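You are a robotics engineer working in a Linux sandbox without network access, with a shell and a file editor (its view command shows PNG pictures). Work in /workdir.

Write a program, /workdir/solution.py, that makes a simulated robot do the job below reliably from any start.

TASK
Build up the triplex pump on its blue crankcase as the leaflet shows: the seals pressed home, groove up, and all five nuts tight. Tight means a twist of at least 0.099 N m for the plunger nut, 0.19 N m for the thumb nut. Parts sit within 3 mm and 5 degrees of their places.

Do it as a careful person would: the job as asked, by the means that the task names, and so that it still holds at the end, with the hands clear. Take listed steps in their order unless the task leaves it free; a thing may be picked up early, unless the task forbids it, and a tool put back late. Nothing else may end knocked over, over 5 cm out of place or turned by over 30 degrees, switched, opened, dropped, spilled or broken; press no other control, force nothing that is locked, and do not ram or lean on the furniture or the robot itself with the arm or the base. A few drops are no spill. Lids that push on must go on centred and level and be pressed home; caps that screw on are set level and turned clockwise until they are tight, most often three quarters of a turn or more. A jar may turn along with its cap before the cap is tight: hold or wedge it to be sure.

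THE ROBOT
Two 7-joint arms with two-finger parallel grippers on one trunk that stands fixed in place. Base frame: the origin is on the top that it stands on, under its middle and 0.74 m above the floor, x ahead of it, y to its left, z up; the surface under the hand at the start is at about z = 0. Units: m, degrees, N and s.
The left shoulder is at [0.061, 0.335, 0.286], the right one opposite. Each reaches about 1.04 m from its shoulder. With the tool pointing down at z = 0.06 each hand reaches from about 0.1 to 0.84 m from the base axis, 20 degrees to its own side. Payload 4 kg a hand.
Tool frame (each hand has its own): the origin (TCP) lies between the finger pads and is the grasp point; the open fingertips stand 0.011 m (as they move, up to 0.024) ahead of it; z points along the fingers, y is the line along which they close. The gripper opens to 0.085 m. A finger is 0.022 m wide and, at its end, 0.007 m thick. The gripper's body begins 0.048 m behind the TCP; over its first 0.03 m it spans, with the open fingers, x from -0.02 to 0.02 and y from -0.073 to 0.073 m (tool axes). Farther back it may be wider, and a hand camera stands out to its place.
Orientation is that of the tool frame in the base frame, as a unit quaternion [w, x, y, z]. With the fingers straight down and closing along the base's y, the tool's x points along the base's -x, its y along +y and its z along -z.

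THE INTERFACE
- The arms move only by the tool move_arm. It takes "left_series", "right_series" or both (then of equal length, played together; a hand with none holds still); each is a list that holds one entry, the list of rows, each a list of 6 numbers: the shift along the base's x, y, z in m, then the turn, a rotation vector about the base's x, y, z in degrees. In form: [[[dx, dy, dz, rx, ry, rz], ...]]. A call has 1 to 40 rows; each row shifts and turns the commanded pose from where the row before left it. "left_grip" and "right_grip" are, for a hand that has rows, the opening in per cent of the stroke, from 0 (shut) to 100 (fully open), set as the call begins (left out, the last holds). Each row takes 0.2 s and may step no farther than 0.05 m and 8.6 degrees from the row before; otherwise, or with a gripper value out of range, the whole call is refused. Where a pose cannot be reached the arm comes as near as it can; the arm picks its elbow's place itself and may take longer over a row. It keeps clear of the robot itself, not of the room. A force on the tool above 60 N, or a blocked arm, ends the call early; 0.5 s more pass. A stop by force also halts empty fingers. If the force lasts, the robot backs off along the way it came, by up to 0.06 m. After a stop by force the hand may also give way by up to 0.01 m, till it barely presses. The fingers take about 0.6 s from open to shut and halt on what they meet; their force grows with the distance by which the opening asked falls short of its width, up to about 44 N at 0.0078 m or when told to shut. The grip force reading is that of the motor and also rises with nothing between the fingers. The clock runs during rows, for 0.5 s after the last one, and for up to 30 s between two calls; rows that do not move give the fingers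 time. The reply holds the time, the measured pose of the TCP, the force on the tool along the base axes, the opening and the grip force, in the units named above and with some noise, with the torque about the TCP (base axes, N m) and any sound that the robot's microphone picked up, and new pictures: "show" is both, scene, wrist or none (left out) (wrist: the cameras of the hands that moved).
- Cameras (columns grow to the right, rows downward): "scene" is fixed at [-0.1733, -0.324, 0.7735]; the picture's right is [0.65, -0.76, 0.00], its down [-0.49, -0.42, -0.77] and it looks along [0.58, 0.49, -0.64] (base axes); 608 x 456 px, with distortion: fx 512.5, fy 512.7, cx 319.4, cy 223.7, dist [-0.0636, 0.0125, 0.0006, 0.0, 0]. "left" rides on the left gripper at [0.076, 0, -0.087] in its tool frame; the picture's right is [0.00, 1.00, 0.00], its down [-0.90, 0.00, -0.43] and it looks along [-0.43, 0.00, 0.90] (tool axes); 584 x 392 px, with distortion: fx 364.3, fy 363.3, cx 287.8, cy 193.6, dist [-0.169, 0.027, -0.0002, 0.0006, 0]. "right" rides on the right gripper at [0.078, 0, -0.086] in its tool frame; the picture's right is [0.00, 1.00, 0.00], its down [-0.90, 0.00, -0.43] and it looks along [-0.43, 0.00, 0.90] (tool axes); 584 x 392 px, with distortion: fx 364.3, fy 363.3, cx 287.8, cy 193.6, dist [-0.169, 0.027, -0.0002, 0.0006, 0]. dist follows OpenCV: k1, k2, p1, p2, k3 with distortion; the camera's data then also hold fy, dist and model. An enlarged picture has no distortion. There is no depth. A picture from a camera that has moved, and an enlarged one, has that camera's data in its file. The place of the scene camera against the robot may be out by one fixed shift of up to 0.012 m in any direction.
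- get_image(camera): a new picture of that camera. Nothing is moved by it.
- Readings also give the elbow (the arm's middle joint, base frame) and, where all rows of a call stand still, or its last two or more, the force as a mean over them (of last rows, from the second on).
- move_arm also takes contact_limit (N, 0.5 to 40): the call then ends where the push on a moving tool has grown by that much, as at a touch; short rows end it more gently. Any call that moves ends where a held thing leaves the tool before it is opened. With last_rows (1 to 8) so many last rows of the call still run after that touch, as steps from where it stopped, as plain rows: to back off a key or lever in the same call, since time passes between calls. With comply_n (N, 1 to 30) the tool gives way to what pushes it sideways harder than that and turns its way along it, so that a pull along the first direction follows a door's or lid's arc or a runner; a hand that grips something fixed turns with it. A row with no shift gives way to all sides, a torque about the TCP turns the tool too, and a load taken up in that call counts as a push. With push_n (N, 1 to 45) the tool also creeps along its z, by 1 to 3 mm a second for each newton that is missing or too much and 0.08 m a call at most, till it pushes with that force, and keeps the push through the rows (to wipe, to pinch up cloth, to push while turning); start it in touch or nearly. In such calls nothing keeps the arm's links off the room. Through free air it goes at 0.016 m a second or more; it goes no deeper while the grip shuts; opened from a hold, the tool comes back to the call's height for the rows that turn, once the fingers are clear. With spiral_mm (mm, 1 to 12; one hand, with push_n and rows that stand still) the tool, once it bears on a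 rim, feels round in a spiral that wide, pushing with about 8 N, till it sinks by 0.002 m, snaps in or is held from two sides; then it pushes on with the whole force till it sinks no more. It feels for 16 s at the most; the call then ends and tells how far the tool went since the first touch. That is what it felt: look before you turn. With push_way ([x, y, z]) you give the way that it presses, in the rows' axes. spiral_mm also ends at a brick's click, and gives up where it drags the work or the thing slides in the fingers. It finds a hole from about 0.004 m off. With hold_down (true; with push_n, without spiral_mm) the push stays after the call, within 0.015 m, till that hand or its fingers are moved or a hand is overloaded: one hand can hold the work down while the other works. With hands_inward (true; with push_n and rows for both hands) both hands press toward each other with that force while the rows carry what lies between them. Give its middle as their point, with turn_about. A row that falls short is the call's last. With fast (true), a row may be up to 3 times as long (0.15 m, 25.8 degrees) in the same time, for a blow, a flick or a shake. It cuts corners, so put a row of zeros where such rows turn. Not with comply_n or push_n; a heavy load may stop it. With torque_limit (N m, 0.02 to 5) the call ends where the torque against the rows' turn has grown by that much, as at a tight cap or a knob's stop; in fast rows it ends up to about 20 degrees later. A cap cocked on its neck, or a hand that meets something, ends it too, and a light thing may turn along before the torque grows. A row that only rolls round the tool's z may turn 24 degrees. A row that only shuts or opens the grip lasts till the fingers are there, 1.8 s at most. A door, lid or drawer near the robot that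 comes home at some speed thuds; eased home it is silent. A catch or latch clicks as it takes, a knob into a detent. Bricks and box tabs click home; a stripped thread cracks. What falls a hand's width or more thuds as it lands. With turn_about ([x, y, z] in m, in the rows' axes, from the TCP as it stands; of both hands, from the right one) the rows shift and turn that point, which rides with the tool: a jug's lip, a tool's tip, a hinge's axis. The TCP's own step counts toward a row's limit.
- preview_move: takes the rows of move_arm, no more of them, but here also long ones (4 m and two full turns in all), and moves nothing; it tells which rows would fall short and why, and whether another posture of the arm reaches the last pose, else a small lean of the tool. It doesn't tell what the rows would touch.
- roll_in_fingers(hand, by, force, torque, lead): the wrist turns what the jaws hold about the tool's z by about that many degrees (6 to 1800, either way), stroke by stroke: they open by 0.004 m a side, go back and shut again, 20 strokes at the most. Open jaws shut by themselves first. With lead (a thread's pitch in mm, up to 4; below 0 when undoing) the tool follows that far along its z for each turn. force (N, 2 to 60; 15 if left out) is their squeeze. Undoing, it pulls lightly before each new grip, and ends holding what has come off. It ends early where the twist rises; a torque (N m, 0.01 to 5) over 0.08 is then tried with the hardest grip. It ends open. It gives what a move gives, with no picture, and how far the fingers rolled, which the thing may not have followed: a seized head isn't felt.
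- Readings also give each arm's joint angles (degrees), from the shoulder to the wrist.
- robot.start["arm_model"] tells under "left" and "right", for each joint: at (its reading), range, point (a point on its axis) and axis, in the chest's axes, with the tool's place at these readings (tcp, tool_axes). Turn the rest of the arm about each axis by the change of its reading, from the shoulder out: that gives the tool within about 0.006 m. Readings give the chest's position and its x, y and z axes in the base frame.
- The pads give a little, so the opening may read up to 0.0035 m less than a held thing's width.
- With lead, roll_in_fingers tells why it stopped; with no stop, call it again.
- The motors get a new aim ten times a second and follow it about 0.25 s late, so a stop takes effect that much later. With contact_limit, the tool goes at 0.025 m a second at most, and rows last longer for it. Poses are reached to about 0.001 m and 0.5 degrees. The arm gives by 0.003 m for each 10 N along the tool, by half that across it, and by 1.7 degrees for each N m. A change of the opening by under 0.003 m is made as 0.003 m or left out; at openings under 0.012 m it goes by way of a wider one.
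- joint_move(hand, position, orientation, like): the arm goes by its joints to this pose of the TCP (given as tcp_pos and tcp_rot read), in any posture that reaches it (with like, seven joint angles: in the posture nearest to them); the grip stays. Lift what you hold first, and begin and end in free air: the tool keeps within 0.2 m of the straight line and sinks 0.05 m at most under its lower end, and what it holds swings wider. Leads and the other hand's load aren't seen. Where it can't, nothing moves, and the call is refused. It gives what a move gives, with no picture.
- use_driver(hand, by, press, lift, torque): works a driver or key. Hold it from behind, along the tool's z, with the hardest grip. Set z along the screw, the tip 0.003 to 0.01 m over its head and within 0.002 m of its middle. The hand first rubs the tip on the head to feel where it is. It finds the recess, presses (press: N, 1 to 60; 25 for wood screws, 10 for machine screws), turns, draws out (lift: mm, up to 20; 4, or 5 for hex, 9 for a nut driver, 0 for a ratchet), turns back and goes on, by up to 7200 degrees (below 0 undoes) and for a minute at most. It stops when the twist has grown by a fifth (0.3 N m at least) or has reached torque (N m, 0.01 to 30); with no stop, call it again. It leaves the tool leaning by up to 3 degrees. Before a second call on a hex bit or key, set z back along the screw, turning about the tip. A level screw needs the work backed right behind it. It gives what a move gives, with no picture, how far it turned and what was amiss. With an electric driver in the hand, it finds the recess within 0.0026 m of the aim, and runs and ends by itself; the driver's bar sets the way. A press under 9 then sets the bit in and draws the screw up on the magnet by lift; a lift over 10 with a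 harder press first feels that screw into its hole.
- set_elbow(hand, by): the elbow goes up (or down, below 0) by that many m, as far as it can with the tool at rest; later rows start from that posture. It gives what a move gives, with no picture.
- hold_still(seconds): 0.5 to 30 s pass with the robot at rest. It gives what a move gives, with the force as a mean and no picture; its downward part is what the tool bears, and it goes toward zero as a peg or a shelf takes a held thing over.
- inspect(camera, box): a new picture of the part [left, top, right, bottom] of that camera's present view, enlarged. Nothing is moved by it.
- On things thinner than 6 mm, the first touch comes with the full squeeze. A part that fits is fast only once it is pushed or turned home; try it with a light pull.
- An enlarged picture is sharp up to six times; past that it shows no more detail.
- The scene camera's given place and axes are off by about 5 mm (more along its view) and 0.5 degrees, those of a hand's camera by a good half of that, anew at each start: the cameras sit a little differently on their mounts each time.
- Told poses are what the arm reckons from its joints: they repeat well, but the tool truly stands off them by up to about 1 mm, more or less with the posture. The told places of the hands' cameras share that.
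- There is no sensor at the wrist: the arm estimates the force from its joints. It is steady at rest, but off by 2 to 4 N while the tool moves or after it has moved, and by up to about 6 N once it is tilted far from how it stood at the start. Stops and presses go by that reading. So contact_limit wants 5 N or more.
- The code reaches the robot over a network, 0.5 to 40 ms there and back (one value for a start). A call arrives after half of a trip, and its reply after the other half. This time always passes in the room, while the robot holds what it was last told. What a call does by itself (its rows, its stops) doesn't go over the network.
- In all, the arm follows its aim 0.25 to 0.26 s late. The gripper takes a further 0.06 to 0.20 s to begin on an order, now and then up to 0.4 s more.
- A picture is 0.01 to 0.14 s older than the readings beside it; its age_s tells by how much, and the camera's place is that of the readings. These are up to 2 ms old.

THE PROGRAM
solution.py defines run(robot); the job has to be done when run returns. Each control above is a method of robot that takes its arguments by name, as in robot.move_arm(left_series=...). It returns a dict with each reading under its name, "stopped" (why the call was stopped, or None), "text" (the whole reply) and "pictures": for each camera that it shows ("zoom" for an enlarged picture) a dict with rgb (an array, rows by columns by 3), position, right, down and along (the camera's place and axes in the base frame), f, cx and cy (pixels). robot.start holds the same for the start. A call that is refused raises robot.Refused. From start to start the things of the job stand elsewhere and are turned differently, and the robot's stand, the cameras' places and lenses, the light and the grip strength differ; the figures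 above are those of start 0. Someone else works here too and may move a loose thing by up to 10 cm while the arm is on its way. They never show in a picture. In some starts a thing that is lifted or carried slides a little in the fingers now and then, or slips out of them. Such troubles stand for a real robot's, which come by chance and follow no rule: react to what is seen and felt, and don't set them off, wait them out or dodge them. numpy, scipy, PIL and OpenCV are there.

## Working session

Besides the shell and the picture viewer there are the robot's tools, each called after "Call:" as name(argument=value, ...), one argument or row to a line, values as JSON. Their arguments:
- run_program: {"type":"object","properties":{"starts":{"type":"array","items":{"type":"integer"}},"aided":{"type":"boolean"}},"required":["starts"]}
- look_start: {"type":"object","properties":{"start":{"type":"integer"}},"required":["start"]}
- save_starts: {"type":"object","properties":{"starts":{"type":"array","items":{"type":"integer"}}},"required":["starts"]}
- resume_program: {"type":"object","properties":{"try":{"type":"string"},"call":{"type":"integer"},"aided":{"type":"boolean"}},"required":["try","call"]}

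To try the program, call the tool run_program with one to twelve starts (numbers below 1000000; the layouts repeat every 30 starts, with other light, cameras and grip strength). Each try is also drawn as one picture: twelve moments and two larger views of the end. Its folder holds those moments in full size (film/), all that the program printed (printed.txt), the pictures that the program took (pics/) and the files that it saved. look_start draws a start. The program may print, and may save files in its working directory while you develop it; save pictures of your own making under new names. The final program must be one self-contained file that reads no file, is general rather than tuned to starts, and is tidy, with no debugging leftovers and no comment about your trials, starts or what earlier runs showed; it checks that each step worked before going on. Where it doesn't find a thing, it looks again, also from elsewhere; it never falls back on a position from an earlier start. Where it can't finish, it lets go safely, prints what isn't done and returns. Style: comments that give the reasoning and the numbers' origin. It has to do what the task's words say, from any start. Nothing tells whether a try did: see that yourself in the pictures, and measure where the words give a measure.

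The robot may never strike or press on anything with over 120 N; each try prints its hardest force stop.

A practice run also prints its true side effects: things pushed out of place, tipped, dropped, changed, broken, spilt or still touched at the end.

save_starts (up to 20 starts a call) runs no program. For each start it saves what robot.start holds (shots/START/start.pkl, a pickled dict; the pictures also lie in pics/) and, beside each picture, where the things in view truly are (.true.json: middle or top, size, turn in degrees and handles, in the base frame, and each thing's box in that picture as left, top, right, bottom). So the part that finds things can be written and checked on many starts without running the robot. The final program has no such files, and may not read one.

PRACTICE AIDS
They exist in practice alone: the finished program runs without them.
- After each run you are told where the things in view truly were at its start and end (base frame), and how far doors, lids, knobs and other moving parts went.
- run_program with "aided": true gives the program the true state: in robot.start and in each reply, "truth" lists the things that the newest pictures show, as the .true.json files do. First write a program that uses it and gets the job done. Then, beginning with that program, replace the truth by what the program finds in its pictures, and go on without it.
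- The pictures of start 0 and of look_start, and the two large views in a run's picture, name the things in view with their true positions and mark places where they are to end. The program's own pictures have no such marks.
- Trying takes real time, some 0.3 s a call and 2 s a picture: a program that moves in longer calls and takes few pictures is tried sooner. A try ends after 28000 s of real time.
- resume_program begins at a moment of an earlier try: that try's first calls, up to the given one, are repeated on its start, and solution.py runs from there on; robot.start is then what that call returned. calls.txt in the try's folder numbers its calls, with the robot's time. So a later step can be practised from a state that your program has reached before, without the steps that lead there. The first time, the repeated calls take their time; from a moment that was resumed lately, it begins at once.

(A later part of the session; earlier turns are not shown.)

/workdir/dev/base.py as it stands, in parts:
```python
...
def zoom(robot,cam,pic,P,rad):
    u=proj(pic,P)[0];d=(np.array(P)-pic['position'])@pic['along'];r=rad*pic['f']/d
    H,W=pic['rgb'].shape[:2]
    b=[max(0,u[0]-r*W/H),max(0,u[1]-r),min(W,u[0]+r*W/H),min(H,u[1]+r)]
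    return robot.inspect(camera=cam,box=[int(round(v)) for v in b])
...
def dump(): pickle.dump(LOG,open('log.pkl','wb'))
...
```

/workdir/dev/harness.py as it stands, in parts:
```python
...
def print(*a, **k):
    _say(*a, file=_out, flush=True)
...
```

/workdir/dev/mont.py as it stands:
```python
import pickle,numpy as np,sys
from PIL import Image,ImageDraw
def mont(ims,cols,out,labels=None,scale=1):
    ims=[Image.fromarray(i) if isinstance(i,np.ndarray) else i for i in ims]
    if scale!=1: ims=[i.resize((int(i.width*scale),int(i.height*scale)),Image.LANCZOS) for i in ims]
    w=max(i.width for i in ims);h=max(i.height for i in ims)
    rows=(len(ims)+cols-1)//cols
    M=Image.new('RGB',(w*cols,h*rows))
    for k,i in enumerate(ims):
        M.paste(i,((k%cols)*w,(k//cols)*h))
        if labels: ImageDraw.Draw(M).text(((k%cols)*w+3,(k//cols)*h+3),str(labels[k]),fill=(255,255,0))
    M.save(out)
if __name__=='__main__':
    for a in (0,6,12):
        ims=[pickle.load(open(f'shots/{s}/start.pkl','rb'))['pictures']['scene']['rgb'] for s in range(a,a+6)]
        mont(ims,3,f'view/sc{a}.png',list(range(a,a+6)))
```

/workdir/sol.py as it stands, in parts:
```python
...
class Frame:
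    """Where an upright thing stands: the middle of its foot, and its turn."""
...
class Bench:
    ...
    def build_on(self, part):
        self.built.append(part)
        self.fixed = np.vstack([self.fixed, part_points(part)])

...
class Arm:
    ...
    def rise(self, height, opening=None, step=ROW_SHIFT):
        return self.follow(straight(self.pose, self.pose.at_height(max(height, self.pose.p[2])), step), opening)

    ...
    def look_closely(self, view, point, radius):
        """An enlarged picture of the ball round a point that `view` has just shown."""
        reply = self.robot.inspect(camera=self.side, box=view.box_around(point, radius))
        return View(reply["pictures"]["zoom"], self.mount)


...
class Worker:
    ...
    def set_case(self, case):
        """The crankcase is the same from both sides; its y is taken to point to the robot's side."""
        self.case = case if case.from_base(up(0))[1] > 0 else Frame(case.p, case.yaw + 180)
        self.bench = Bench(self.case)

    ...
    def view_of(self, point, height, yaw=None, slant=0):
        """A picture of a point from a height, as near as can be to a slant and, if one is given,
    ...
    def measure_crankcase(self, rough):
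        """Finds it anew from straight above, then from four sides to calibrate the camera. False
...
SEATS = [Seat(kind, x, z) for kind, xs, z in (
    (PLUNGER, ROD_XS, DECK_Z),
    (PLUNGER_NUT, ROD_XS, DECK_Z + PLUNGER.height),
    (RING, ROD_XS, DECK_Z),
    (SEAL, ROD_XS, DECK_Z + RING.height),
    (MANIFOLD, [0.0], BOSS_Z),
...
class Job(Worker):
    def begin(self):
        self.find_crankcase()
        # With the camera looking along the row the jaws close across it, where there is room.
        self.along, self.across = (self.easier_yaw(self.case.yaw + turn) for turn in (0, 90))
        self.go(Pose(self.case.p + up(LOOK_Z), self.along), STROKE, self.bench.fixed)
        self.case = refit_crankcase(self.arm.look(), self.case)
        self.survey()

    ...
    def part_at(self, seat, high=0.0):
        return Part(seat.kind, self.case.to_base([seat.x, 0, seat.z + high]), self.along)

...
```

Call:
run_program(
  starts=[144,145,146,147,148,149,150,151,152,153,154,156],
)

```text
start 144: the program ran to its end; ended at 2125 s after 370 calls; force stops 0; side effects: none; picture: runs/034_start144/film.png
truly, at the start (base frame, m): ceramic plunger middle [0.248, -0.083, 0.02], turned -153.0 degrees; brass ring middle [0.377, -0.396, 0.005], turned 151.0 degrees; ceramic plunger middle [0.365, -0.317, 0.02], turned 111.0 degrees; brass ring middle [0.296, -0.328, 0.005], turned 4.0 degrees; ceramic plunger middle [0.45, -0.124, 0.02], turned 118.0 degrees; brass ring middle [0.61, -0.393, 0.005], turned 30.0 degrees; pump manifold middle [0.578, -0.22, 0.028], turned -60.0 degrees; plunger nut middle [0.34, 0.081, 0.007], turned 47.0 degrees; plunger seal middle [0.242, -0.167, 0.005], turned -93.0 degrees; plunger nut middle [0.346, -0.264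, 0.007], turned -41.0 degrees; plunger seal middle [0.563, -0.431, 0.005], turned -142.0 degrees; plunger nut middle [0.234, 0.05, 0.007], turned 178.0 degrees; plunger seal middle [0.495, -0.404, 0.005], turned 130.0 degrees; thumb nut middle [0.39, 0.008, 0.007], turned 115.0 degrees; thumb nut middle [0.296, -0.005, 0.007], turned -6.0 degrees; leaflet middle [0.602, 0.004, 0.133], turned -45.0 degrees
truly, at the end (base frame, m): brass ring middle [0.446, -0.218, 0.053], turned 117.0 degrees; brass ring middle [0.39, -0.162, 0.053], turned -40.0 degrees; ceramic plunger middle [0.389, -0.162, 0.068], turned 42.0 degrees; brass ring middle [0.418, -0.191, 0.053], turned 14.0 degrees; pump manifold middle [0.417, -0.19, 0.086], turned -45.0 degrees; plunger seal middle [0.417, -0.191, 0.062], turned -178.0 degrees; plunger seal middle [0.446, -0.219, 0.062], turned 91.0 degrees; thumb nut middle [0.362, -0.136, 0.116], turned -41.0 degrees; thumb nut middle [0.472, -0.246, 0.116], turned -122.0 degrees; leaflet middle [0.602, 0.004, 0.133], turned -45.0 degrees
Setback: the fingers did not close on the brass ring.
The pump is built.

start 145: the program ran to its end; ended at 1876 s after 380 calls; force stops 0; side effects: none; picture: runs/034_start145/film.png
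truly, at the start (base frame, m): ceramic plunger middle [0.357, 0.03, 0.02], turned -70.0 degrees; brass ring middle [0.5, -0.417, 0.005], turned 164.0 degrees; ceramic plunger middle [0.101, -0.167, 0.02], turned 34.0 degrees; brass ring middle [0.486, -0.1, 0.005], turned 0.0 degrees; ceramic plunger middle [0.097, 0.162, 0.02], turned 120.0 degrees; brass ring middle [0.243, -0.382, 0.005], turned 19.0 degrees; pump manifold middle [0.523, -0.283, 0.028], turned -38.0 degrees; plunger nut middle [0.246, 0.094, 0.007], turned 174.0 degrees; plunger seal middle [0.216, -0.204, 0.005], turned -51.0 degrees; plunger nut middle [0.143, 0.138, 0.007], turned 137.0 degrees; plunger seal middle [0.459, -0.348, 0.005], turned -28.0 degrees; plunger nut middle [0.22, -0.274, 0.007], turned 17.0 degrees; plunger seal middle [0.315, -0.227, 0.005], turned 58.0 degrees; thumb nut middle [0.102, 0.045, 0.007], turned -8.0 degrees; thumb nut middle [0.171, -0.007, 0.007], turned -18.0 degrees; leaflet middle [0.55, 0.034, 0.133], turned -44.0 degrees
truly, at the end (base frame, m): brass ring middle [0.375, -0.148, 0.053], turned 128.0 degrees; brass ring middle [0.346, -0.121, 0.053], turned 64.0 degrees; pump manifold middle [0.347, -0.12, 0.086], turned -45.0 degrees; thumb nut middle [0.291, -0.065, 0.116], turned -145.0 degrees; thumb nut middle [0.402, -0.175, 0.116], turned -170.0 degrees; leaflet middle [0.55, 0.034, 0.133], turned -44.0 degrees
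The pump is built.

start 146: the program ran to its end; ended at 1856 s after 408 calls; force stops 0; side effects: none; picture: runs/034_start146/film.png
truly, at the start (base frame, m): ceramic plunger middle [0.146, 0.363, 0.02], turned -45.0 degrees; brass ring middle [0.118, 0.182, 0.005], turned -123.0 degrees; ceramic plunger middle [0.333, 0.04, 0.02], turned -118.0 degrees; brass ring middle [0.206, 0.135, 0.005], turned 119.0 degrees; ceramic plunger middle [0.491, 0.203, 0.02], turned 50.0 degrees; brass ring middle [0.375, -0.059, 0.005], turned -173.0 degrees; pump manifold middle [0.159, -0.099, 0.028], turned 34.0 degrees; plunger nut middle [0.464, 0.292, 0.007], turned 173.0 degrees; plunger seal middle [0.521, 0.06, 0.005], turned 76.0 degrees; plunger nut middle [0.212, 0.246, 0.007], turned 105.0 degrees; plunger seal middle [0.491, -0.112, 0.005], turned -117.0 degrees; plunger nut middle [0.228, 0.295, 0.007], turned -104.0 degrees; plunger seal middle [0.226, 0.035, 0.005], turned -72.0 degrees; thumb nut middle [0.41, 0.594, 0.007], turned -57.0 degrees; thumb nut middle [0.179, 0.287, 0.007], turned -11.0 degrees; leaflet middle [0.622, 0.319, 0.133], turned -88.0 degrees
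truly, at the end (base frame, m): brass ring middle [0.36, 0.26, 0.053], turned -165.0 degrees; brass ring middle [0.36, 0.219, 0.053], turned 48.0 degrees; brass ring middle [0.361, 0.179, 0.053], turned 146.0 degrees; pump manifold middle [0.36, 0.22, 0.086], turned 90.0 degrees; thumb nut middle [0.36, 0.142, 0.116], turned 152.0 degrees; thumb nut middle [0.36, 0.298, 0.116], turned -142.0 degrees; leaflet middle [0.622, 0.319, 0.133], turned -88.0 degrees
Setback: the fingers did not close on the plunger nut.
The pump is built.

start 147: the program ran to its end; ended at 1745 s after 399 calls; force stops 0; side effects: none; picture: runs/034_start147/film.png
truly, at the start (base frame, m): ceramic plunger middle [0.554, -0.28, 0.02], turned -100.0 degrees; brass ring middle [0.312, -0.236, 0.005], turned 159.0 degrees; ceramic plunger middle [0.276, -0.265, 0.02], turned 135.0 degrees; brass ring middle [0.503, -0.353, 0.005], turned 170.0 degrees; brass ring middle [0.625, -0.44, 0.005], turned -48.0 degrees; pump manifold middle [0.672, -0.329, 0.028], turned -14.0 degrees; plunger nut middle [0.224, -0.19, 0.007], turned 70.0 degrees; plunger seal middle [0.29, -0.36, 0.005], turned 59.0 degrees; plunger nut middle [0.456, -0.387, 0.007], turned 55.0 degrees; plunger seal middle [0.325, -0.397, 0.005], turned -137.0 degrees; plunger nut middle [0.161, -0.115, 0.007], turned 12.0 degrees; plunger seal middle [0.394, -0.316, 0.005], turned -172.0 degrees; thumb nut middle [0.141, -0.315, 0.007], turned -66.0 degrees; leaflet middle [0.607, -0.001, 0.133], turned -45.0 degrees; safety catch middle [0.665, -0.535, 0.01], turned -45.0 degrees; push pin middle [0.694, -0.486, 0.016], turned -45.0 degrees
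truly, at the end (base frame, m): brass ring middle [0.39, -0.163, 0.053], turned 122.0 degrees; brass ring middle [0.446, -0.219, 0.053], turned 165.0 degrees; brass ring middle [0.418, -0.19, 0.053], turned -84.0 degrees; pump manifold middle [0.417, -0.19, 0.086], turned -45.0 degrees; thumb nut middle [0.472, -0.246, 0.116], turned 145.0 degrees; thumb nut middle [0.362, -0.136, 0.116], turned -172.0 degrees; leaflet middle [0.607, -0.001, 0.133], turned -45.0 degrees
The pump is built.

start 148: the program ran to its end; ended at 2150 s after 383 calls; force stops 0; side effects: none; picture: runs/034_start148/film.png
truly, at the start (base frame, m): ceramic plunger middle [0.187, -0.003, 0.02], turned -37.0 degrees; brass ring middle [0.473, -0.516, 0.005], turned 177.0 degrees; ceramic plunger middle [0.181, -0.155, 0.02], turned -180.0 degrees; brass ring middle [0.644, -0.302, 0.005], turned 120.0 degrees; ceramic plunger middle [0.44, -0.022, 0.02], turned -27.0 degrees; brass ring middle [0.536, -0.156, 0.005], turned -113.0 degrees; pump manifold middle [0.708, -0.359, 0.028], turned 48.0 degrees; plunger nut middle [0.477, -0.112, 0.007], turned -114.0 degrees; plunger seal middle [0.516, -0.343, 0.005], turned -176.0 degrees; plunger nut middle [0.409, -0.355, 0.007], turned -144.0 degrees; plunger seal middle [0.333, -0.305, 0.005], turned 125.0 degrees; plunger nut middle [0.151, -0.256, 0.007], turned -6.0 degrees; plunger seal middle [0.572, -0.326, 0.005], turned 146.0 degrees; thumb nut middle [0.563, -0.214, 0.007], turned 81.0 degrees; thumb nut middle [0.24, -0.05, 0.007], turned -19.0 degrees; leaflet middle [0.607, -0.001, 0.133], turned -45.0 degrees
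truly, at the end (base frame, m): brass ring middle [0.445, -0.219, 0.053], turned 151.0 degrees; brass ring middle [0.39, -0.162, 0.053], turned 105.0 degrees; ceramic plunger middle [0.418, -0.191, 0.068], turned -75.0 degrees; brass ring middle [0.418, -0.192, 0.053], turned 131.0 degrees; pump manifold middle [0.417, -0.191, 0.086], turned -45.0 degrees; plunger nut middle [0.417, -0.191, 0.094], turned -62.0 degrees; plunger seal middle [0.417, -0.191, 0.062], turned 180.0 degrees; plunger nut middle [0.446, -0.219, 0.094], turned 114.0 degrees; plunger seal middle [0.389, -0.163, 0.062], turned 70.0 degrees; plunger seal middle [0.446, -0.219, 0.062], turned 100.0 degrees; thumb nut middle [0.362, -0.136, 0.116], turned -14.0 degrees; thumb nut middle [0.472, -0.246, 0.116], turned -145.0 degrees; leaflet middle [0.607, -0.001, 0.133], turned -45.0 degrees
Setback: the fingers did not close on the plunger nut.
The pump is built.

start 149: the program ran to its end; ended at 1797 s after 351 calls; force stops 0; side effects: none; picture: runs/034_start149/film.png
truly, at the start (base frame, m): ceramic plunger middle [0.18, -0.05, 0.02], turned -139.0 degrees; brass ring middle [0.272, -0.234, 0.005], turned 26.0 degrees; ceramic plunger middle [0.104, -0.049, 0.02], turned -118.0 degrees; brass ring middle [0.525, -0.551, 0.005], turned -60.0 degrees; ceramic plunger middle [0.147, -0.226, 0.02], turned 159.0 degrees; brass ring middle [0.316, -0.397, 0.005], turned -159.0 degrees; pump manifold middle [0.608, -0.377, 0.028], turned -69.0 degrees; plunger nut middle [0.251, -0.062, 0.007], turned -104.0 degrees; plunger seal middle [0.395, -0.494, 0.005], turned 21.0 degrees; plunger nut middle [0.254, 0.094, 0.007], turned 31.0 degrees; plunger seal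 middle [0.564, -0.171, 0.005], turned -148.0 degrees; plunger nut middle [0.209, -0.091, 0.007], turned 84.0 degrees; plunger seal middle [0.5, -0.128, 0.005], turned -153.0 degrees; thumb nut middle [0.608, -0.212, 0.007], turned 171.0 degrees; thumb nut middle [0.208, 0.067, 0.007], turned 72.0 degrees; leaflet middle [0.62, -0.021, 0.133], turned -45.0 degrees
truly, at the end (base frame, m): brass ring middle [0.418, -0.19, 0.053], turned -79.0 degrees; brass ring middle [0.445, -0.219, 0.053], turned -75.0 degrees; brass ring middle [0.389, -0.162, 0.053], turned 178.0 degrees; pump manifold middle [0.417, -0.19, 0.086], turned -45.0 degrees; plunger seal middle [0.389, -0.163, 0.062], turned 167.0 degrees; plunger seal middle [0.417, -0.191, 0.062], turned 131.0 degrees; thumb nut middle [0.362, -0.136, 0.116], turned 107.0 degrees; thumb nut middle [0.472, -0.246, 0.116], turned -61.0 degrees; leaflet middle [0.62, -0.021, 0.133], turned -45.0 degrees
The pump is built.

start 150: the program ran to its end; ended at 1693 s after 371 calls; force stops 0; side effects: none; picture: runs/034_start150/film.png
truly, at the start (base frame, m): ceramic plunger middle [0.279, 0.363, 0.02], turned 40.0 degrees; brass ring middle [0.251, -0.075, 0.005], turned 85.0 degrees; ceramic plunger middle [0.233, 0.307, 0.02], turned -107.0 degrees; brass ring middle [0.231, 0.149, 0.005], turned 119.0 degrees; ceramic plunger middle [0.386, 0.409, 0.02], turned -109.0 degrees; brass ring middle [0.479, 0.114, 0.005], turned 120.0 degrees; pump manifold middle [0.419, -0.087, 0.028], turned 81.0 degrees; plunger nut middle [0.368, 0.367, 0.007], turned 133.0 degrees; plunger seal middle [0.304, -0.054, 0.005], turned 49.0 degrees; plunger nut middle [0.299, 0.431, 0.007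], turned 80.0 degrees; plunger seal middle [0.491, 0.198, 0.005], turned -47.0 degrees; plunger nut middle [0.479, 0.311, 0.007], turned -132.0 degrees; plunger seal middle [0.343, -0.185, 0.005], turned -57.0 degrees; thumb nut middle [0.472, 0.45, 0.007], turned -107.0 degrees; thumb nut middle [0.168, 0.531, 0.007], turned 131.0 degrees; push pin middle [0.347, -0.235, 0.016], turned -90.0 degrees
truly, at the end (base frame, m): brass ring middle [0.36, 0.169, 0.053], turned 6.0 degrees; brass ring middle [0.361, 0.21, 0.053], turned 90.0 degrees; brass ring middle [0.36, 0.129, 0.053], turned 72.0 degrees; pump manifold middle [0.36, 0.17, 0.086], turned 90.0 degrees; thumb nut middle [0.36, 0.092, 0.116], turned 122.0 degrees; thumb nut middle [0.36, 0.248, 0.116], turned -47.0 degrees; leaflet middle [0.629, 0.17, 0.133], turned -90.0 degrees
The pump is built.

start 151: the program ran to its end; ended at 1869 s after 443 calls; force stops 0; side effects: none; picture: runs/034_start151/film.png
truly, at the start (base frame, m): ceramic plunger middle [0.434, 0.381, 0.02], turned -117.0 degrees; brass ring middle [0.182, 0.397, 0.005], turned -101.0 degrees; ceramic plunger middle [0.283, 0.336, 0.02], turned 23.0 degrees; brass ring middle [0.254, 0.231, 0.005], turned -124.0 degrees; ceramic plunger middle [0.194, 0.24, 0.02], turned -52.0 degrees; brass ring middle [0.224, -0.098, 0.005], turned 126.0 degrees; pump manifold middle [0.412, 0.039, 0.028], turned -87.0 degrees; plunger nut middle [0.389, 0.636, 0.007], turned -75.0 degrees; plunger seal middle [0.479, 0.146, 0.005], turned -93.0 degrees; plunger nut middle [0.479, 0.429, 0.007], turned -104.0 degrees; plunger seal middle [0.133, 0.071, 0.005], turned 179.0 degrees; plunger nut middle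 [0.28, 0.556, 0.007], turned -12.0 degrees; plunger seal middle [0.476, -0.036, 0.005], turned -159.0 degrees; thumb nut middle [0.352, 0.583, 0.007], turned -96.0 degrees; thumb nut middle [0.462, 0.257, 0.007], turned -70.0 degrees; push pin middle [0.347, -0.135, 0.016], turned -90.0 degrees
truly, at the end (base frame, m): brass ring middle [0.36, 0.27, 0.053], turned 137.0 degrees; brass ring middle [0.361, 0.309, 0.053], turned -166.0 degrees; brass ring middle [0.36, 0.229, 0.053], turned -173.0 degrees; pump manifold middle [0.36, 0.27, 0.086], turned -90.0 degrees; thumb nut middle [0.36, 0.192, 0.116], turned 114.0 degrees; thumb nut middle [0.36, 0.348, 0.116], turned 62.0 degrees; leaflet middle [0.616, 0.287, 0.133], turned -87.0 degrees
Setback: the part slipped from the fingers.
Setback: the part slipped from the fingers.
The pump is built.

start 152: the program ran to its end; ended at 2142 s after 447 calls; force stops 0; side effects: none; picture: runs/034_start152/film.png
truly, at the start (base frame, m): ceramic plunger middle [0.202, 0.291, 0.02], turned 4.0 degrees; brass ring middle [0.147, 0.388, 0.005], turned 155.0 degrees; ceramic plunger middle [0.188, 0.457, 0.02], turned -116.0 degrees; brass ring middle [0.391, -0.035, 0.005], turned -47.0 degrees; ceramic plunger middle [0.283, 0.429, 0.02], turned -1.0 degrees; pump manifold middle [0.33, 0.046, 0.028], turned -177.0 degrees; plunger nut middle [0.416, 0.325, 0.007], turned -96.0 degrees; plunger seal middle [0.393, 0.438, 0.005], turned 106.0 degrees; plunger nut middle [0.209, 0.369, 0.007], turned 57.0 degrees; plunger nut middle [0.406, 0.622, 0.007], turned 161.0 degrees; thumb nut middle [0.07, 0.418, 0.007], turned 1.0 degrees; thumb nut middle [0.271, 0.52, 0.007], turned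 -94.0 degrees; push pin middle [0.297, -0.135, 0.016], turned -90.0 degrees; trigger spring middle [0.337, -0.175, 0.025], turned -90.0 degrees; push pin middle [0.297, -0.175, 0.016], turned -90.0 degrees; parts block middle [0.315, -0.175, 0.011], turned -90.0 degrees
truly, at the end (base frame, m): brass ring middle [0.311, 0.31, 0.053], turned 24.0 degrees; brass ring middle [0.31, 0.23, 0.053], turned -16.0 degrees; brass ring middle [0.31, 0.27, 0.053], turned 159.0 degrees; pump manifold middle [0.31, 0.27, 0.086], turned 90.0 degrees; thumb nut middle [0.31, 0.348, 0.116], turned 153.0 degrees; thumb nut middle [0.31, 0.192, 0.116], turned 117.0 degrees; leaflet middle [0.576, 0.284, 0.133], turned -90.0 degrees
Setback: the fingers did not close on the plunger nut.
Setback: the part slipped from the fingers.
The pump is built.

start 153: the program ran to its end; ended at 1935 s after 386 calls; force stops 0; side effects: none; picture: runs/034_start153/film.png
truly, at the start (base frame, m): ceramic plunger middle [0.252, 0.379, 0.02], turned 130.0 degrees; brass ring middle [0.515, -0.043, 0.005], turned 34.0 degrees; ceramic plunger middle [0.432, 0.257, 0.02], turned 31.0 degrees; brass ring middle [0.322, 0.017, 0.005], turned 119.0 degrees; ceramic plunger middle [0.466, 0.455, 0.02], turned 15.0 degrees; brass ring middle [0.227, -0.063, 0.005], turned 98.0 degrees; pump manifold middle [0.44, -0.02, 0.028], turned -90.0 degrees; plunger nut middle [0.254, 0.27, 0.007], turned -13.0 degrees; plunger seal middle [0.25, 0.079, 0.005], turned 144.0 degrees; plunger nut middle [0.16, 0.36, 0.007], turned -37.0 degrees; plunger seal middle [0.225, 0.191, 0.005], turned -178.0 degrees; plunger nut middle [0.4, 0.441, 0.007], turned -97.0 degrees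; plunger seal middle [0.476, 0.221, 0.005], turned -172.0 degrees; thumb nut middle [0.437, 0.391, 0.007], turned -89.0 degrees; thumb nut middle [0.13, 0.408, 0.007], turned -76.0 degrees; push pin middle [0.347, -0.185, 0.016], turned -90.0 degrees
truly, at the end (base frame, m): brass ring middle [0.36, 0.259, 0.053], turned -55.0 degrees; brass ring middle [0.36, 0.179, 0.053], turned 78.0 degrees; brass ring middle [0.361, 0.219, 0.053], turned 77.0 degrees; pump manifold middle [0.36, 0.22, 0.086], turned -90.0 degrees; thumb nut middle [0.36, 0.142, 0.116], turned 130.0 degrees; thumb nut middle [0.36, 0.298, 0.116], turned 106.0 degrees; leaflet middle [0.629, 0.22, 0.133], turned -90.0 degrees
The pump is built.

start 154: the program ran to its end; ended at 1800 s after 560 calls; force stops 0; side effects: none; picture: runs/034_start154/film.png
truly, at the start (base frame, m): ceramic plunger middle [0.171, -0.36, 0.02], turned -25.0 degrees; brass ring middle [0.598, -0.273, 0.005], turned -108.0 degrees; ceramic plunger middle [0.269, -0.155, 0.02], turned 111.0 degrees; brass ring middle [0.477, -0.517, 0.005], turned -90.0 degrees; ceramic plunger middle [0.299, 0.056, 0.02], turned -75.0 degrees; brass ring middle [0.215, -0.319, 0.005], turned 0.0 degrees; pump manifold middle [0.676, -0.395, 0.028], turned -49.0 degrees; plunger nut middle [0.35, -0.464, 0.007], turned -121.0 degrees; plunger seal middle [0.293, -0.353, 0.005], turned 113.0 degrees; plunger nut middle [0.294, -0.08, 0.007], turned 130.0 degrees; plunger seal middle [0.426, -0.459, 0.005], turned -59.0 degrees; plunger nut middle [0.35, -0.363, 0.007], turned 173.0 degrees; plunger seal middle [0.448, -0.133, 0.005], turned -32.0 degrees; thumb nut middle [0.195, 0.071, 0.007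], turned -156.0 degrees; leaflet middle [0.607, -0.072, 0.133], turned -45.0 degrees; push pin middle [0.694, -0.557, 0.016], turned -45.0 degrees
truly, at the end (base frame, m): ceramic plunger middle [0.389, -0.233, 0.068], turned -32.0 degrees; brass ring middle [0.418, -0.262, 0.053], turned -54.0 degrees; ceramic plunger middle [0.446, -0.29, 0.068], turned 25.0 degrees; brass ring middle [0.446, -0.289, 0.053], turned -119.0 degrees; ceramic plunger middle [0.417, -0.261, 0.068], turned 149.0 degrees; brass ring middle [0.389, -0.234, 0.053], turned -29.0 degrees; pump manifold middle [0.578, -0.501, 0.023], turned -44.0 degrees; plunger nut middle [0.417, -0.262, 0.094], turned -150.0 degrees; plunger seal middle [0.389, -0.233, 0.062], turned 108.0 degrees; plunger nut middle [0.389, -0.233, 0.094], turned -35.0 degrees; plunger seal middle [0.446, -0.29, 0.062], turned -89.0 degrees; plunger nut middle [0.446, -0.29, 0.094], turned 103.0 degrees; plunger seal middle [0.417, -0.262, 0.062], turned -91.0 degrees; thumb nut middle [0.034, -0.163, 0.007], turned -20.0 degrees; thumb nut middle [0.195, 0.071, 0.007], turned -156.0 degrees
Setback: the fingers did not close on the plunger nut.
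Setback: the part slipped from the fingers.
Setback: no manifold is found where it can be gripped.
Setback: no manifold is found where it can be gripped.
Setback: no manifold is found where it can be gripped.
Setback: no manifold is found where it can be gripped.
Setback: no manifold is found where it can be gripped.
Setback: no manifold is found where it can be gripped.
Setback: no manifold is found where it can be gripped.
Setback: no manifold is found where it can be gripped.
Setback: no manifold is found where it can be gripped.
Setback: no manifold is found where it can be gripped.
Setback: no manifold is found where it can be gripped.
Stopped: no manifold is found where it can be gripped. Not fitted: manifold, thumb nut, thumb nut.

start 156: the program ran to its end; ended at 1972 s after 371 calls; force stops 0; side effects: none; picture: runs/034_start156/film.png
truly, at the start (base frame, m): ceramic plunger middle [0.457, 0.219, 0.02], turned 1.0 degrees; brass ring middle [0.227, 0.054, 0.005], turned 129.0 degrees; ceramic plunger middle [0.499, 0.245, 0.02], turned -170.0 degrees; brass ring middle [0.289, -0.097, 0.005], turned 163.0 degrees; ceramic plunger middle [0.305, 0.53, 0.02], turned -20.0 degrees; brass ring middle [0.359, -0.071, 0.005], turned 45.0 degrees; pump manifold middle [0.541, -0.085, 0.028], turned 0.0 degrees; plunger nut middle [0.481, 0.008, 0.007], turned -69.0 degrees; plunger seal middle [0.468, 0.341, 0.005], turned 124.0 degrees; plunger nut middle [0.141, 0.267, 0.007], turned -24.0 degrees; plunger seal middle [0.182, 0.182, 0.005], turned -41.0 degrees; plunger seal middle [0.391, -0.174, 0.005], turned 172.0 degrees; thumb nut middle [0.296, 0.446, 0.007], turned -94.0 degrees; thumb nut middle [0.397, 0.365,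 0.007], turned 135.0 degrees; leaflet middle [0.629, 0.17, 0.133], turned -90.0 degrees; push pin middle [0.347, -0.235, 0.016], turned -90.0 degrees
truly, at the end (base frame, m): brass ring middle [0.36, 0.209, 0.053], turned 100.0 degrees; brass ring middle [0.36, 0.13, 0.053], turned 133.0 degrees; brass ring middle [0.361, 0.169, 0.053], turned 5.0 degrees; pump manifold middle [0.361, 0.17, 0.086], turned 90.0 degrees; thumb nut middle [0.36, 0.248, 0.116], turned 98.0 degrees; thumb nut middle [0.36, 0.092, 0.116], turned 7.0 degrees; leaflet middle [0.629, 0.17, 0.133], turned -90.0 degrees
The pump is built.
```

View /workdir/runs/034_start154/film.png

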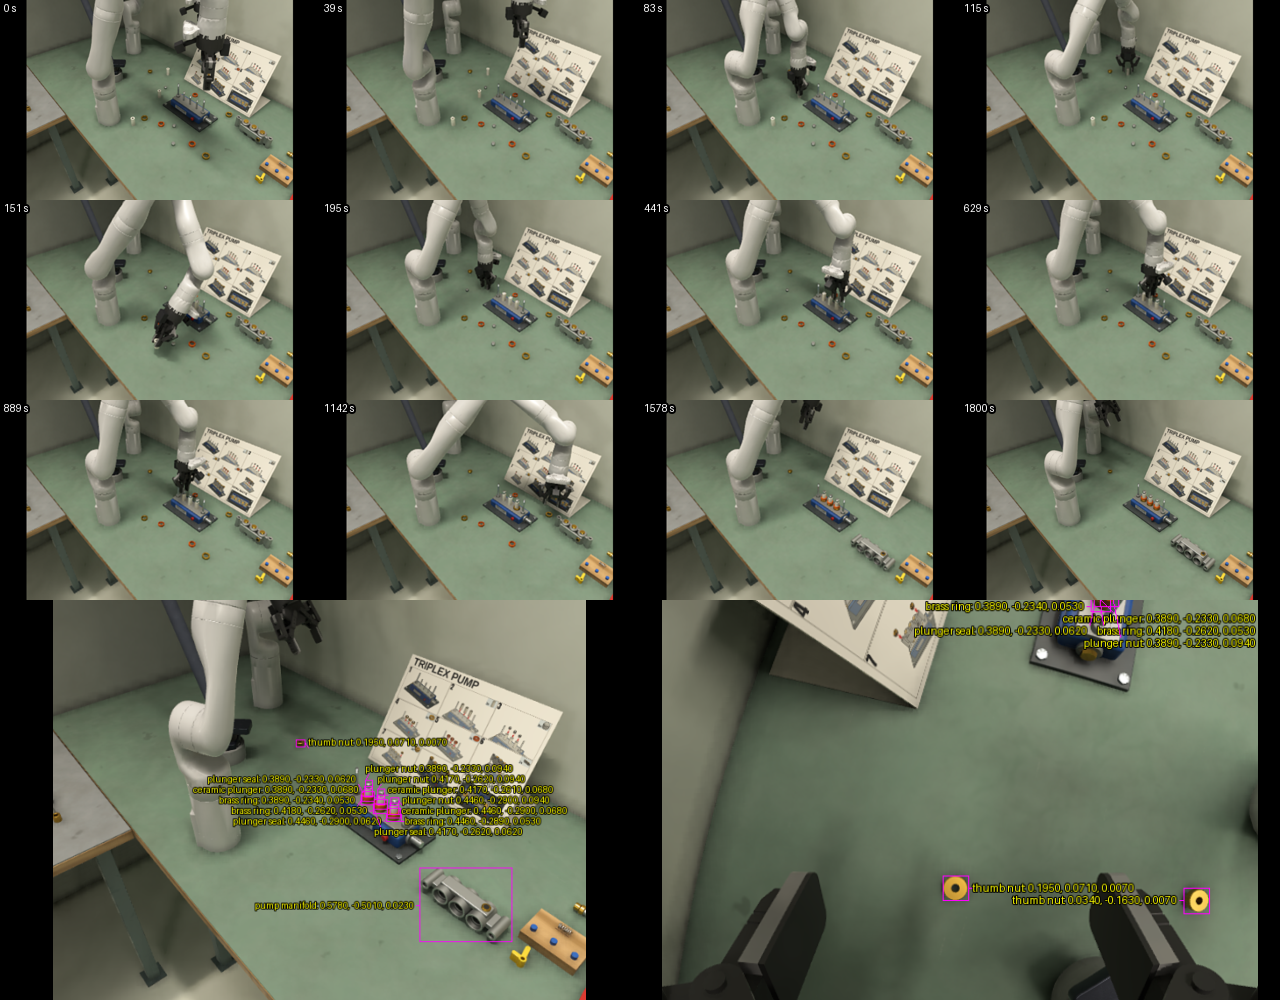

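```bash
cd /workdir; sed -n 280,350p runs/034_start154/calls.txt | paste - - - - ; ls runs/034_start154/pics | grep png | tr '\n' ' '
```

```text
280 1262.2 s inspect	281 1267.5 s move_arm	282 1268.6 s move_arm	283 1269.9 s move_arm
284 1273.2 s move_arm	285 1273.2 s get_image	286 1273.2 s inspect	287 1280.9 s move_arm
288 1283.8 s move_arm	289 1287.1 s move_arm	290 1288.0 s move_arm	291 1288.9 s move_arm
292 1289.8 s move_arm	293 1293.9 s move_arm	294 1295.0 s move_arm	295 1299.4 s move_arm
296 1299.4 s get_image	297 1299.4 s inspect	298 1303.4 s move_arm	299 1303.4 s get_image
300 1303.5 s inspect	301 1308.7 s move_arm	302 1310.1 s move_arm	303 1311.4 s move_arm
304 1313.5 s move_arm	305 1314.6 s move_arm	306 1318.3 s move_arm	307 1319.2 s move_arm
308 1320.3 s move_arm	309 1322.5 s move_arm	310 1322.5 s get_image	311 1322.6 s inspect
312 1327.7 s move_arm	313 1329.3 s move_arm	314 1330.6 s move_arm	315 1333.2 s move_arm
316 1333.2 s get_image	317 1333.2 s inspect	318 1340.9 s move_arm	319 1343.8 s move_arm
320 1347.0 s move_arm	321 1347.9 s move_arm	322 1348.8 s move_arm	323 1349.7 s move_arm
324 1353.8 s move_arm	325 1354.9 s move_arm	326 1359.2 s move_arm	327 1359.2 s get_image
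328 1359.2 s inspect	329 1364.0 s move_arm	330 1364.0 s get_image	331 1364.2 s inspect
332 1368.4 s move_arm	333 1370.0 s move_arm	334 1371.3 s move_arm	335 1372.4 s move_arm
336 1373.7 s move_arm	337 1376.4 s move_arm	338 1376.4 s get_image	339 1380.3 s move_arm
340 1382.7 s joint_move	341 1386.7 s move_arm	342 1386.7 s get_image	343 1386.7 s get_image
344 1386.8 s inspect	345 1389.2 s move_arm	346 1389.2 s get_image	347 1389.2 s get_image
348 1389.3 s inspect	349 1395.1 s move_arm	350 1395.1 s get_image	
000_left.png 000_right.png 000_scene.png 008_right.png 011_right.png 013_right.png 016_right.png 018_right.png 024_right.png 026_right.png 029_right.png 031_right.png 035_right.png 038_right.png 040_right.png 043_right.png 044_zoom.png 051_right.png 052_zoom.png 060_right.png 061_zoom.png 063_right.png 064_zoom.png 071_right.png 072_zoom.png 078_right.png 079_zoom.png 082_right.png 083_zoom.png 095_right.png 096_zoom.png 102_right.png 103_zoom.png 109_right.png 110_zoom.png 112_right.png 113_zoom.png 120_right.png 123_right.png 124_zoom.png 129_right.png 130_zoom.png 155_right.png 156_zoom.png 159_right.png 160_zoom.png 165_right.png 166_zoom.png 192_right.png 193_zoom.png 195_right.png 196_zoom.png 207_right.png 208_zoom.png 213_right.png 214_zoom.png 239_right.png 240_zoom.png 242_right.png 243_zoom.png 248_right.png 249_zoom.png 254_right.png 255_zoom.png 258_right.png 259_zoom.png 264_right.png 265_zoom.png 270_right.png 271_zoom.png 273_right.png 274_zoom.png 284_right.png 285_zoom.png 290_right.png 291_zoom.png 297_right.png 298_zoom.png 300_right.png 301_zoom.png 306_right.png 307_zoom.png 317_right.png 318_zoom.png 320_right.png 321_zoom.png 327_right.png 328_zoom.png 338_right.png 339_zoom.png 341_right.png 342_zoom.png 352_right.png 353_zoom.png 358_right.png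 359_zoom.png 370_right.png 371_zoom.png 373_right.png 374_zoom.png 381_right.png 385_right.png 386_right.png 387_zoom.png 389_right.png 390_right.png 391_zoom.png 393_right.png 395_right.png 396_right.png 397_zoom.png 399_right.png 401_right.png 403_right.png 406_right.png 411_right.png 414_right.png 416_right.png 418_right.png 420_right.png 422_right.png 424_right.png 427_right.png 431_right.png 433_right.png 435_right.png 436_right.png 437_zoom.png 439_right.png 441_right.png 442_right.png 443_zoom.png 445_right.png 447_right.png 451_right.png 455_right.png 458_right.png 460_right.png 462_right.png 464_right.png 468_right.png 470_right.png 472_right.png 475_right.png 477_right.png 479_right.png 481_right.png 483_right.png 485_right.png 487_right.png 490_right.png 495_right.png 497_right.png 499_right.png 502_right.png 507_right.png 509_right.png 512_right.png 514_right.png 516_right.png 518_right.png 520_right.png 522_right.png 528_right.png 531_right.png 533_right.png 535_right.png 537_right.png 539_right.png 543_right.png 545_right.png 548_right.png 550_right.png 552_right.png 554_right.png 556_right.png 558_right.png 560_right.png 563_right.png 565_right.png 568_right.png 571_right.png 576_right.png 578_right.png 580_right.png 582_right.png 583_right.png 584_zoom.png 587_right.png 589_right.png 590_right.png 591_zoom.png 593_right.png 594_right.png 595_zoom.png 597_right.png 599_right.png 601_right.png 603_right.png 605_right.png 607_right.png 
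```

```bash
cd /workdir && python3 -c "
import sys; sys.path.insert(0,'dev')
from mont import mont
from PIL import Image
import glob,json
names=['373_right','374_zoom','381_right','385_right','386_right','387_zoom','390_right','391_zoom','397_zoom']
ims=[Image.open(f'runs/034_start154/pics/{n}.png').convert('RGB') for n in names]
mont(ims,3,'view/s154.png',names,0.9)
"
```

```text
(no output)
```

View /workdir/view/s154.png

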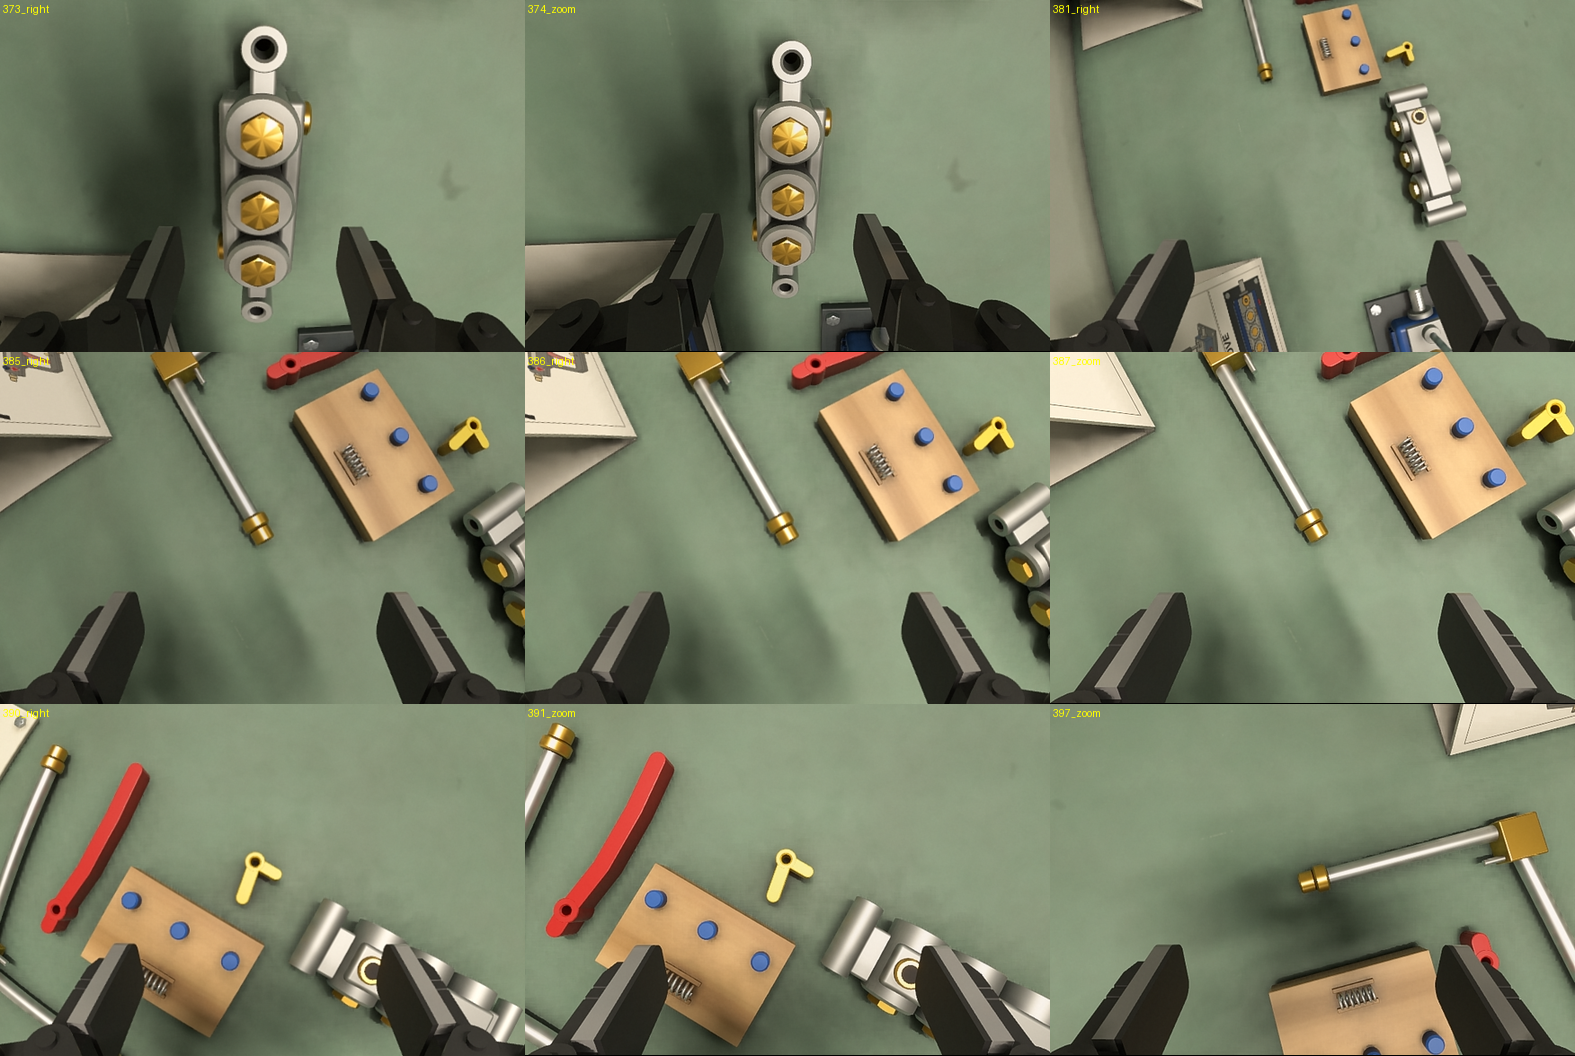

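```bash
cd /workdir && cat dev/data.py dev/edit.py dev/e.py; ls src; cat > dev/exp6.py <<'E'

def setup(robot):
    job = Job(robot)
    job.main, job.spare = job.spare, job.main
    job.arm = job.main
    Job.find_crankcase = lambda s: (s.set_case(Frame([0.4175, -0.2615, 0], -45)), print('measure', s.measure_crankcase(s.case)))
    job.begin()
    for seat in SEATS[:12]: job.bench.build_on(job.part_at(seat))
    job.bench.kinds = {s.kind for s in SEATS[12:]}
    print('case', job.case.p, job.case.yaw, 'mount', repr(job.arm.mount))
    return job
def _run(robot):
    job = setup(robot)
    at = np.array([0.578, -0.501, 0.023])
    for yaw, slant in ((-44, 0), (46, 0), (136, 0), (226, 0), (226, 40), (46, 40), (-44, 45), (136, 45)):
        v = job.view_of(at, 0.16, yaw, slant)
        print('view', yaw, slant, v is not None, job.arm.pose.yaw, job.arm.pose.lean)
        if v: job.arm.look_closely(v, at, 0.08)
    _pickle.dump((job.case.p, job.case.yaw, job.arm.mount, job.bench.known), open('state.pkl', 'wb'))
    job.arm.rise(0.25)
E
cat sol.py dev/harness.py dev/exp6.py > solution.py
```

```text
import sys;sys.path[:0]=['.','dev']
from sol import *
from mont import *
import pickle,glob,re,json,time
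np.set_printoptions(precision=4,suppress=True,linewidth=200)
NAMES={'ceramic plunger':'plunger','plunger nut':'plunger nut','brass ring':'brass ring','plunger seal':'seal','thumb nut':'thumb nut','pump manifold':'manifold'}
class Run:
    def __init__(s,d):
        s.d=d=d if d.startswith('runs') else 'runs/'+d;s.log=pickle.load(open(d+'/log.pkl','rb'));txt=open(d+'/debug.txt').read()
        m=re.search(r'^case \S+ \[(.*?)\] (\S+) \[(.*?)\]',txt,re.M)
        s.case=Frame([float(v) for v in m[1].split()],float(m[2]));s.mount=np.array([float(v) for v in m[3].split()])/1000
        files=[f for f in sorted(glob.glob(d+'/pics/*.png')) if '/000_' not in f];s.pics=[];k=0;s.truth={}
        for i,(name,args,o) in enumerate(s.log):
            for t in o.get('truth',[]):
                if t['name'] in NAMES and i<40: s.truth[(NAMES[t['name']],*t['centre'][:2])]=t
            if i==0: continue
            for c,p in o['pictures'].items():
                s.pics.append((i,c,p,files[k]));k+=1
        s.side=s.pics[0][1]
    def view(s,k):
        i,c,p,f=s.pics[k];v=View(dict(p,rgb=np.array(Image.open(f).convert('RGB'))),s.mount);v.call=i
        o=[o for n,a,o in s.log[:i+1] if s.side+'_tcp_pos' in o][-1];q=o[s.side+'_tcp_rot']
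        v.tcp=np.array(o[s.side+'_tcp_pos']);v.R=Rotation.from_quat([*q[1:],q[0]]).as_matrix();v.w=o[s.side+'_width'];v.zoom=c=='zoom'
        if c!='zoom':hide_hand(v,v.tcp,v.R,v.w)
        return v
    def at(s,call):
        return s.view([p[0] for p in s.pics].index(call))
    def views(s): return [s.view(k) for k in range(len(s.pics))]
def runs(*pats): return [Run(d) for p in pats for d in sorted(glob.glob('runs/'+p))]
def edit(p,*pairs):
    p='/workdir/src/'+p; s=open(p).read()
    for a,b in pairs:
        if isinstance(a,tuple):
            i=s.index(a[0]); j=s.index(a[1],i) if a[1] else len(s); s=s[:i]+b+s[j:]
        else:
            assert a in s,(p,a); s=s.replace(a,b)
    open(p,'w').write(s)
from edit import edit
edit('70_work.py',
 ("                self.arm.rise(self.arm.p[2] + 0.04, step=0.015)\n","                self.back_off()\n"),
 ("    def holding(self):",'''    def back_off(self):
        """Leaves the bench the way the hand came; straight up, a shoulder may be in the way."""
        self.arm.follow(straight(self.arm.pose, hover_pose(self.arm.pose), 0.018))

    def holding(self):'''))
edit('80_job.py',
 (("        if self.holding():\n            arm.rise(CARRY_Z","        if high is None:\n            self.find_again"),
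 """        at_case = arm is self.main and np.linalg.norm(place - self.case.p) < 0.15
        if not self.holding():
            self.hold = None
            arm.set_jaws(open_width(seat.kind))
        if at_case:
            arm.rise(LOOK_Z + 0.02, step=0.02)
        elif arm.p[2] < 0.08:
            self.back_off()
        if self.way_to(arm.home(self.case.p), None, None) is None:
            self.unwind()                         # from so tight a spot no other way could be planned either
        if self.hold:
            self.set_aside()
        high = self.height_seen(seat) if at_case else None
"""))
10_base.py
20_view.py
25_edges.py
30_case.py
40_parts.py
45_shape.py
50_space.py
60_arm.py
65_grip.py
70_work.py
80_job.py
```

Call:
resume_program(
  try="034_start154",
  call=337,
)

```text
start 154: the program ran to its end; ended at 1492 s after 56 calls; force stops 0; side effects: none; picture: runs/035_start154/film.png
truly, at the start (base frame, m): ceramic plunger middle [0.171, -0.36, 0.02], turned -25.0 degrees; brass ring middle [0.598, -0.273, 0.005], turned -108.0 degrees; ceramic plunger middle [0.269, -0.155, 0.02], turned 111.0 degrees; brass ring middle [0.477, -0.517, 0.005], turned -90.0 degrees; ceramic plunger middle [0.299, 0.056, 0.02], turned -75.0 degrees; brass ring middle [0.215, -0.319, 0.005], turned 0.0 degrees; pump manifold middle [0.676, -0.395, 0.028], turned -49.0 degrees; plunger nut middle [0.35, -0.464, 0.007], turned -121.0 degrees; plunger seal middle [0.293, -0.353, 0.005], turned 113.0 degrees; plunger nut middle [0.294, -0.08, 0.007], turned 130.0 degrees; plunger seal middle [0.426, -0.459, 0.005], turned -59.0 degrees; plunger nut middle [0.35, -0.363, 0.007], turned 173.0 degrees; plunger seal middle [0.448, -0.133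, 0.005], turned -32.0 degrees; thumb nut middle [0.195, 0.071, 0.007], turned -156.0 degrees; leaflet middle [0.607, -0.072, 0.133], turned -45.0 degrees; push pin middle [0.694, -0.557, 0.016], turned -45.0 degrees
truly, at the end (base frame, m): ceramic plunger middle [0.389, -0.233, 0.068], turned -32.0 degrees; brass ring middle [0.418, -0.262, 0.053], turned -54.0 degrees; ceramic plunger middle [0.446, -0.29, 0.068], turned 25.0 degrees; brass ring middle [0.446, -0.289, 0.053], turned -119.0 degrees; ceramic plunger middle [0.417, -0.261, 0.068], turned 149.0 degrees; brass ring middle [0.389, -0.234, 0.053], turned -29.0 degrees; pump manifold middle [0.578, -0.501, 0.023], turned -44.0 degrees; plunger nut middle [0.417, -0.262, 0.094], turned -150.0 degrees; plunger seal middle [0.389, -0.233, 0.062], turned 108.0 degrees; plunger nut middle [0.389, -0.233, 0.094], turned -35.0 degrees; plunger seal middle [0.446, -0.29, 0.062], turned -89.0 degrees; plunger nut middle [0.446, -0.29, 0.094], turned 103.0 degrees; plunger seal middle [0.417, -0.262, 0.062], turned -91.0 degrees; thumb nut middle [0.034, -0.163, 0.007], turned -20.0 degrees; thumb nut middle [0.195, 0.071, 0.007], turned -156.0 degrees; push pin middle [0.694, -0.557, 0.016], turned -45.0 degrees
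```

```bash
cd /workdir && cp keep/final2.py solution.py; grep -v '^   #' runs/035_start154/debug.txt; ls runs/035_start154/pics | grep png | tr '\n' ' '; python3 -c "
import sys; sys.path.insert(0,'dev')
from mont import mont
from PIL import Image
import glob
fs=sorted(glob.glob('runs/035_start154/pics/*zoom.png'))
mont([Image.open(f).convert('RGB') for f in fs],3,'view/a.png',[f[-12:] for f in fs],0.95)
"
```

```text
measure True
case [ 0.4163 -0.2611 -0.    ] 134.87361851661407 mount array([-0.0005, -0.0021,  0.0068,  0.0045,  0.0004,  0.0002])
view -44 0 True 300.0 -20.0
view 46 0 True 45.0 -30.0
view 136 0 True 135.0 -20.0
view 226 0 True 225.0 -30.0
view 226 40 True 225.0 10.0
view 46 40 True 45.0 10.0
view -44 45 True 315.0 20.0
view 136 45 True 135.0 10.0
real 68 from 18:18:56
385_right.png 387_right.png 389_right.png 391_right.png 393_right.png 398_right.png 400_right.png 402_right.png 404_right.png 407_right.png 409_right.png 411_right.png 413_right.png 414_zoom.png 416_right.png 417_zoom.png 420_right.png 421_zoom.png 423_right.png 424_zoom.png 427_right.png 428_zoom.png 430_right.png 431_zoom.png 433_right.png 434_zoom.png 437_right.png 438_zoom.png 
```

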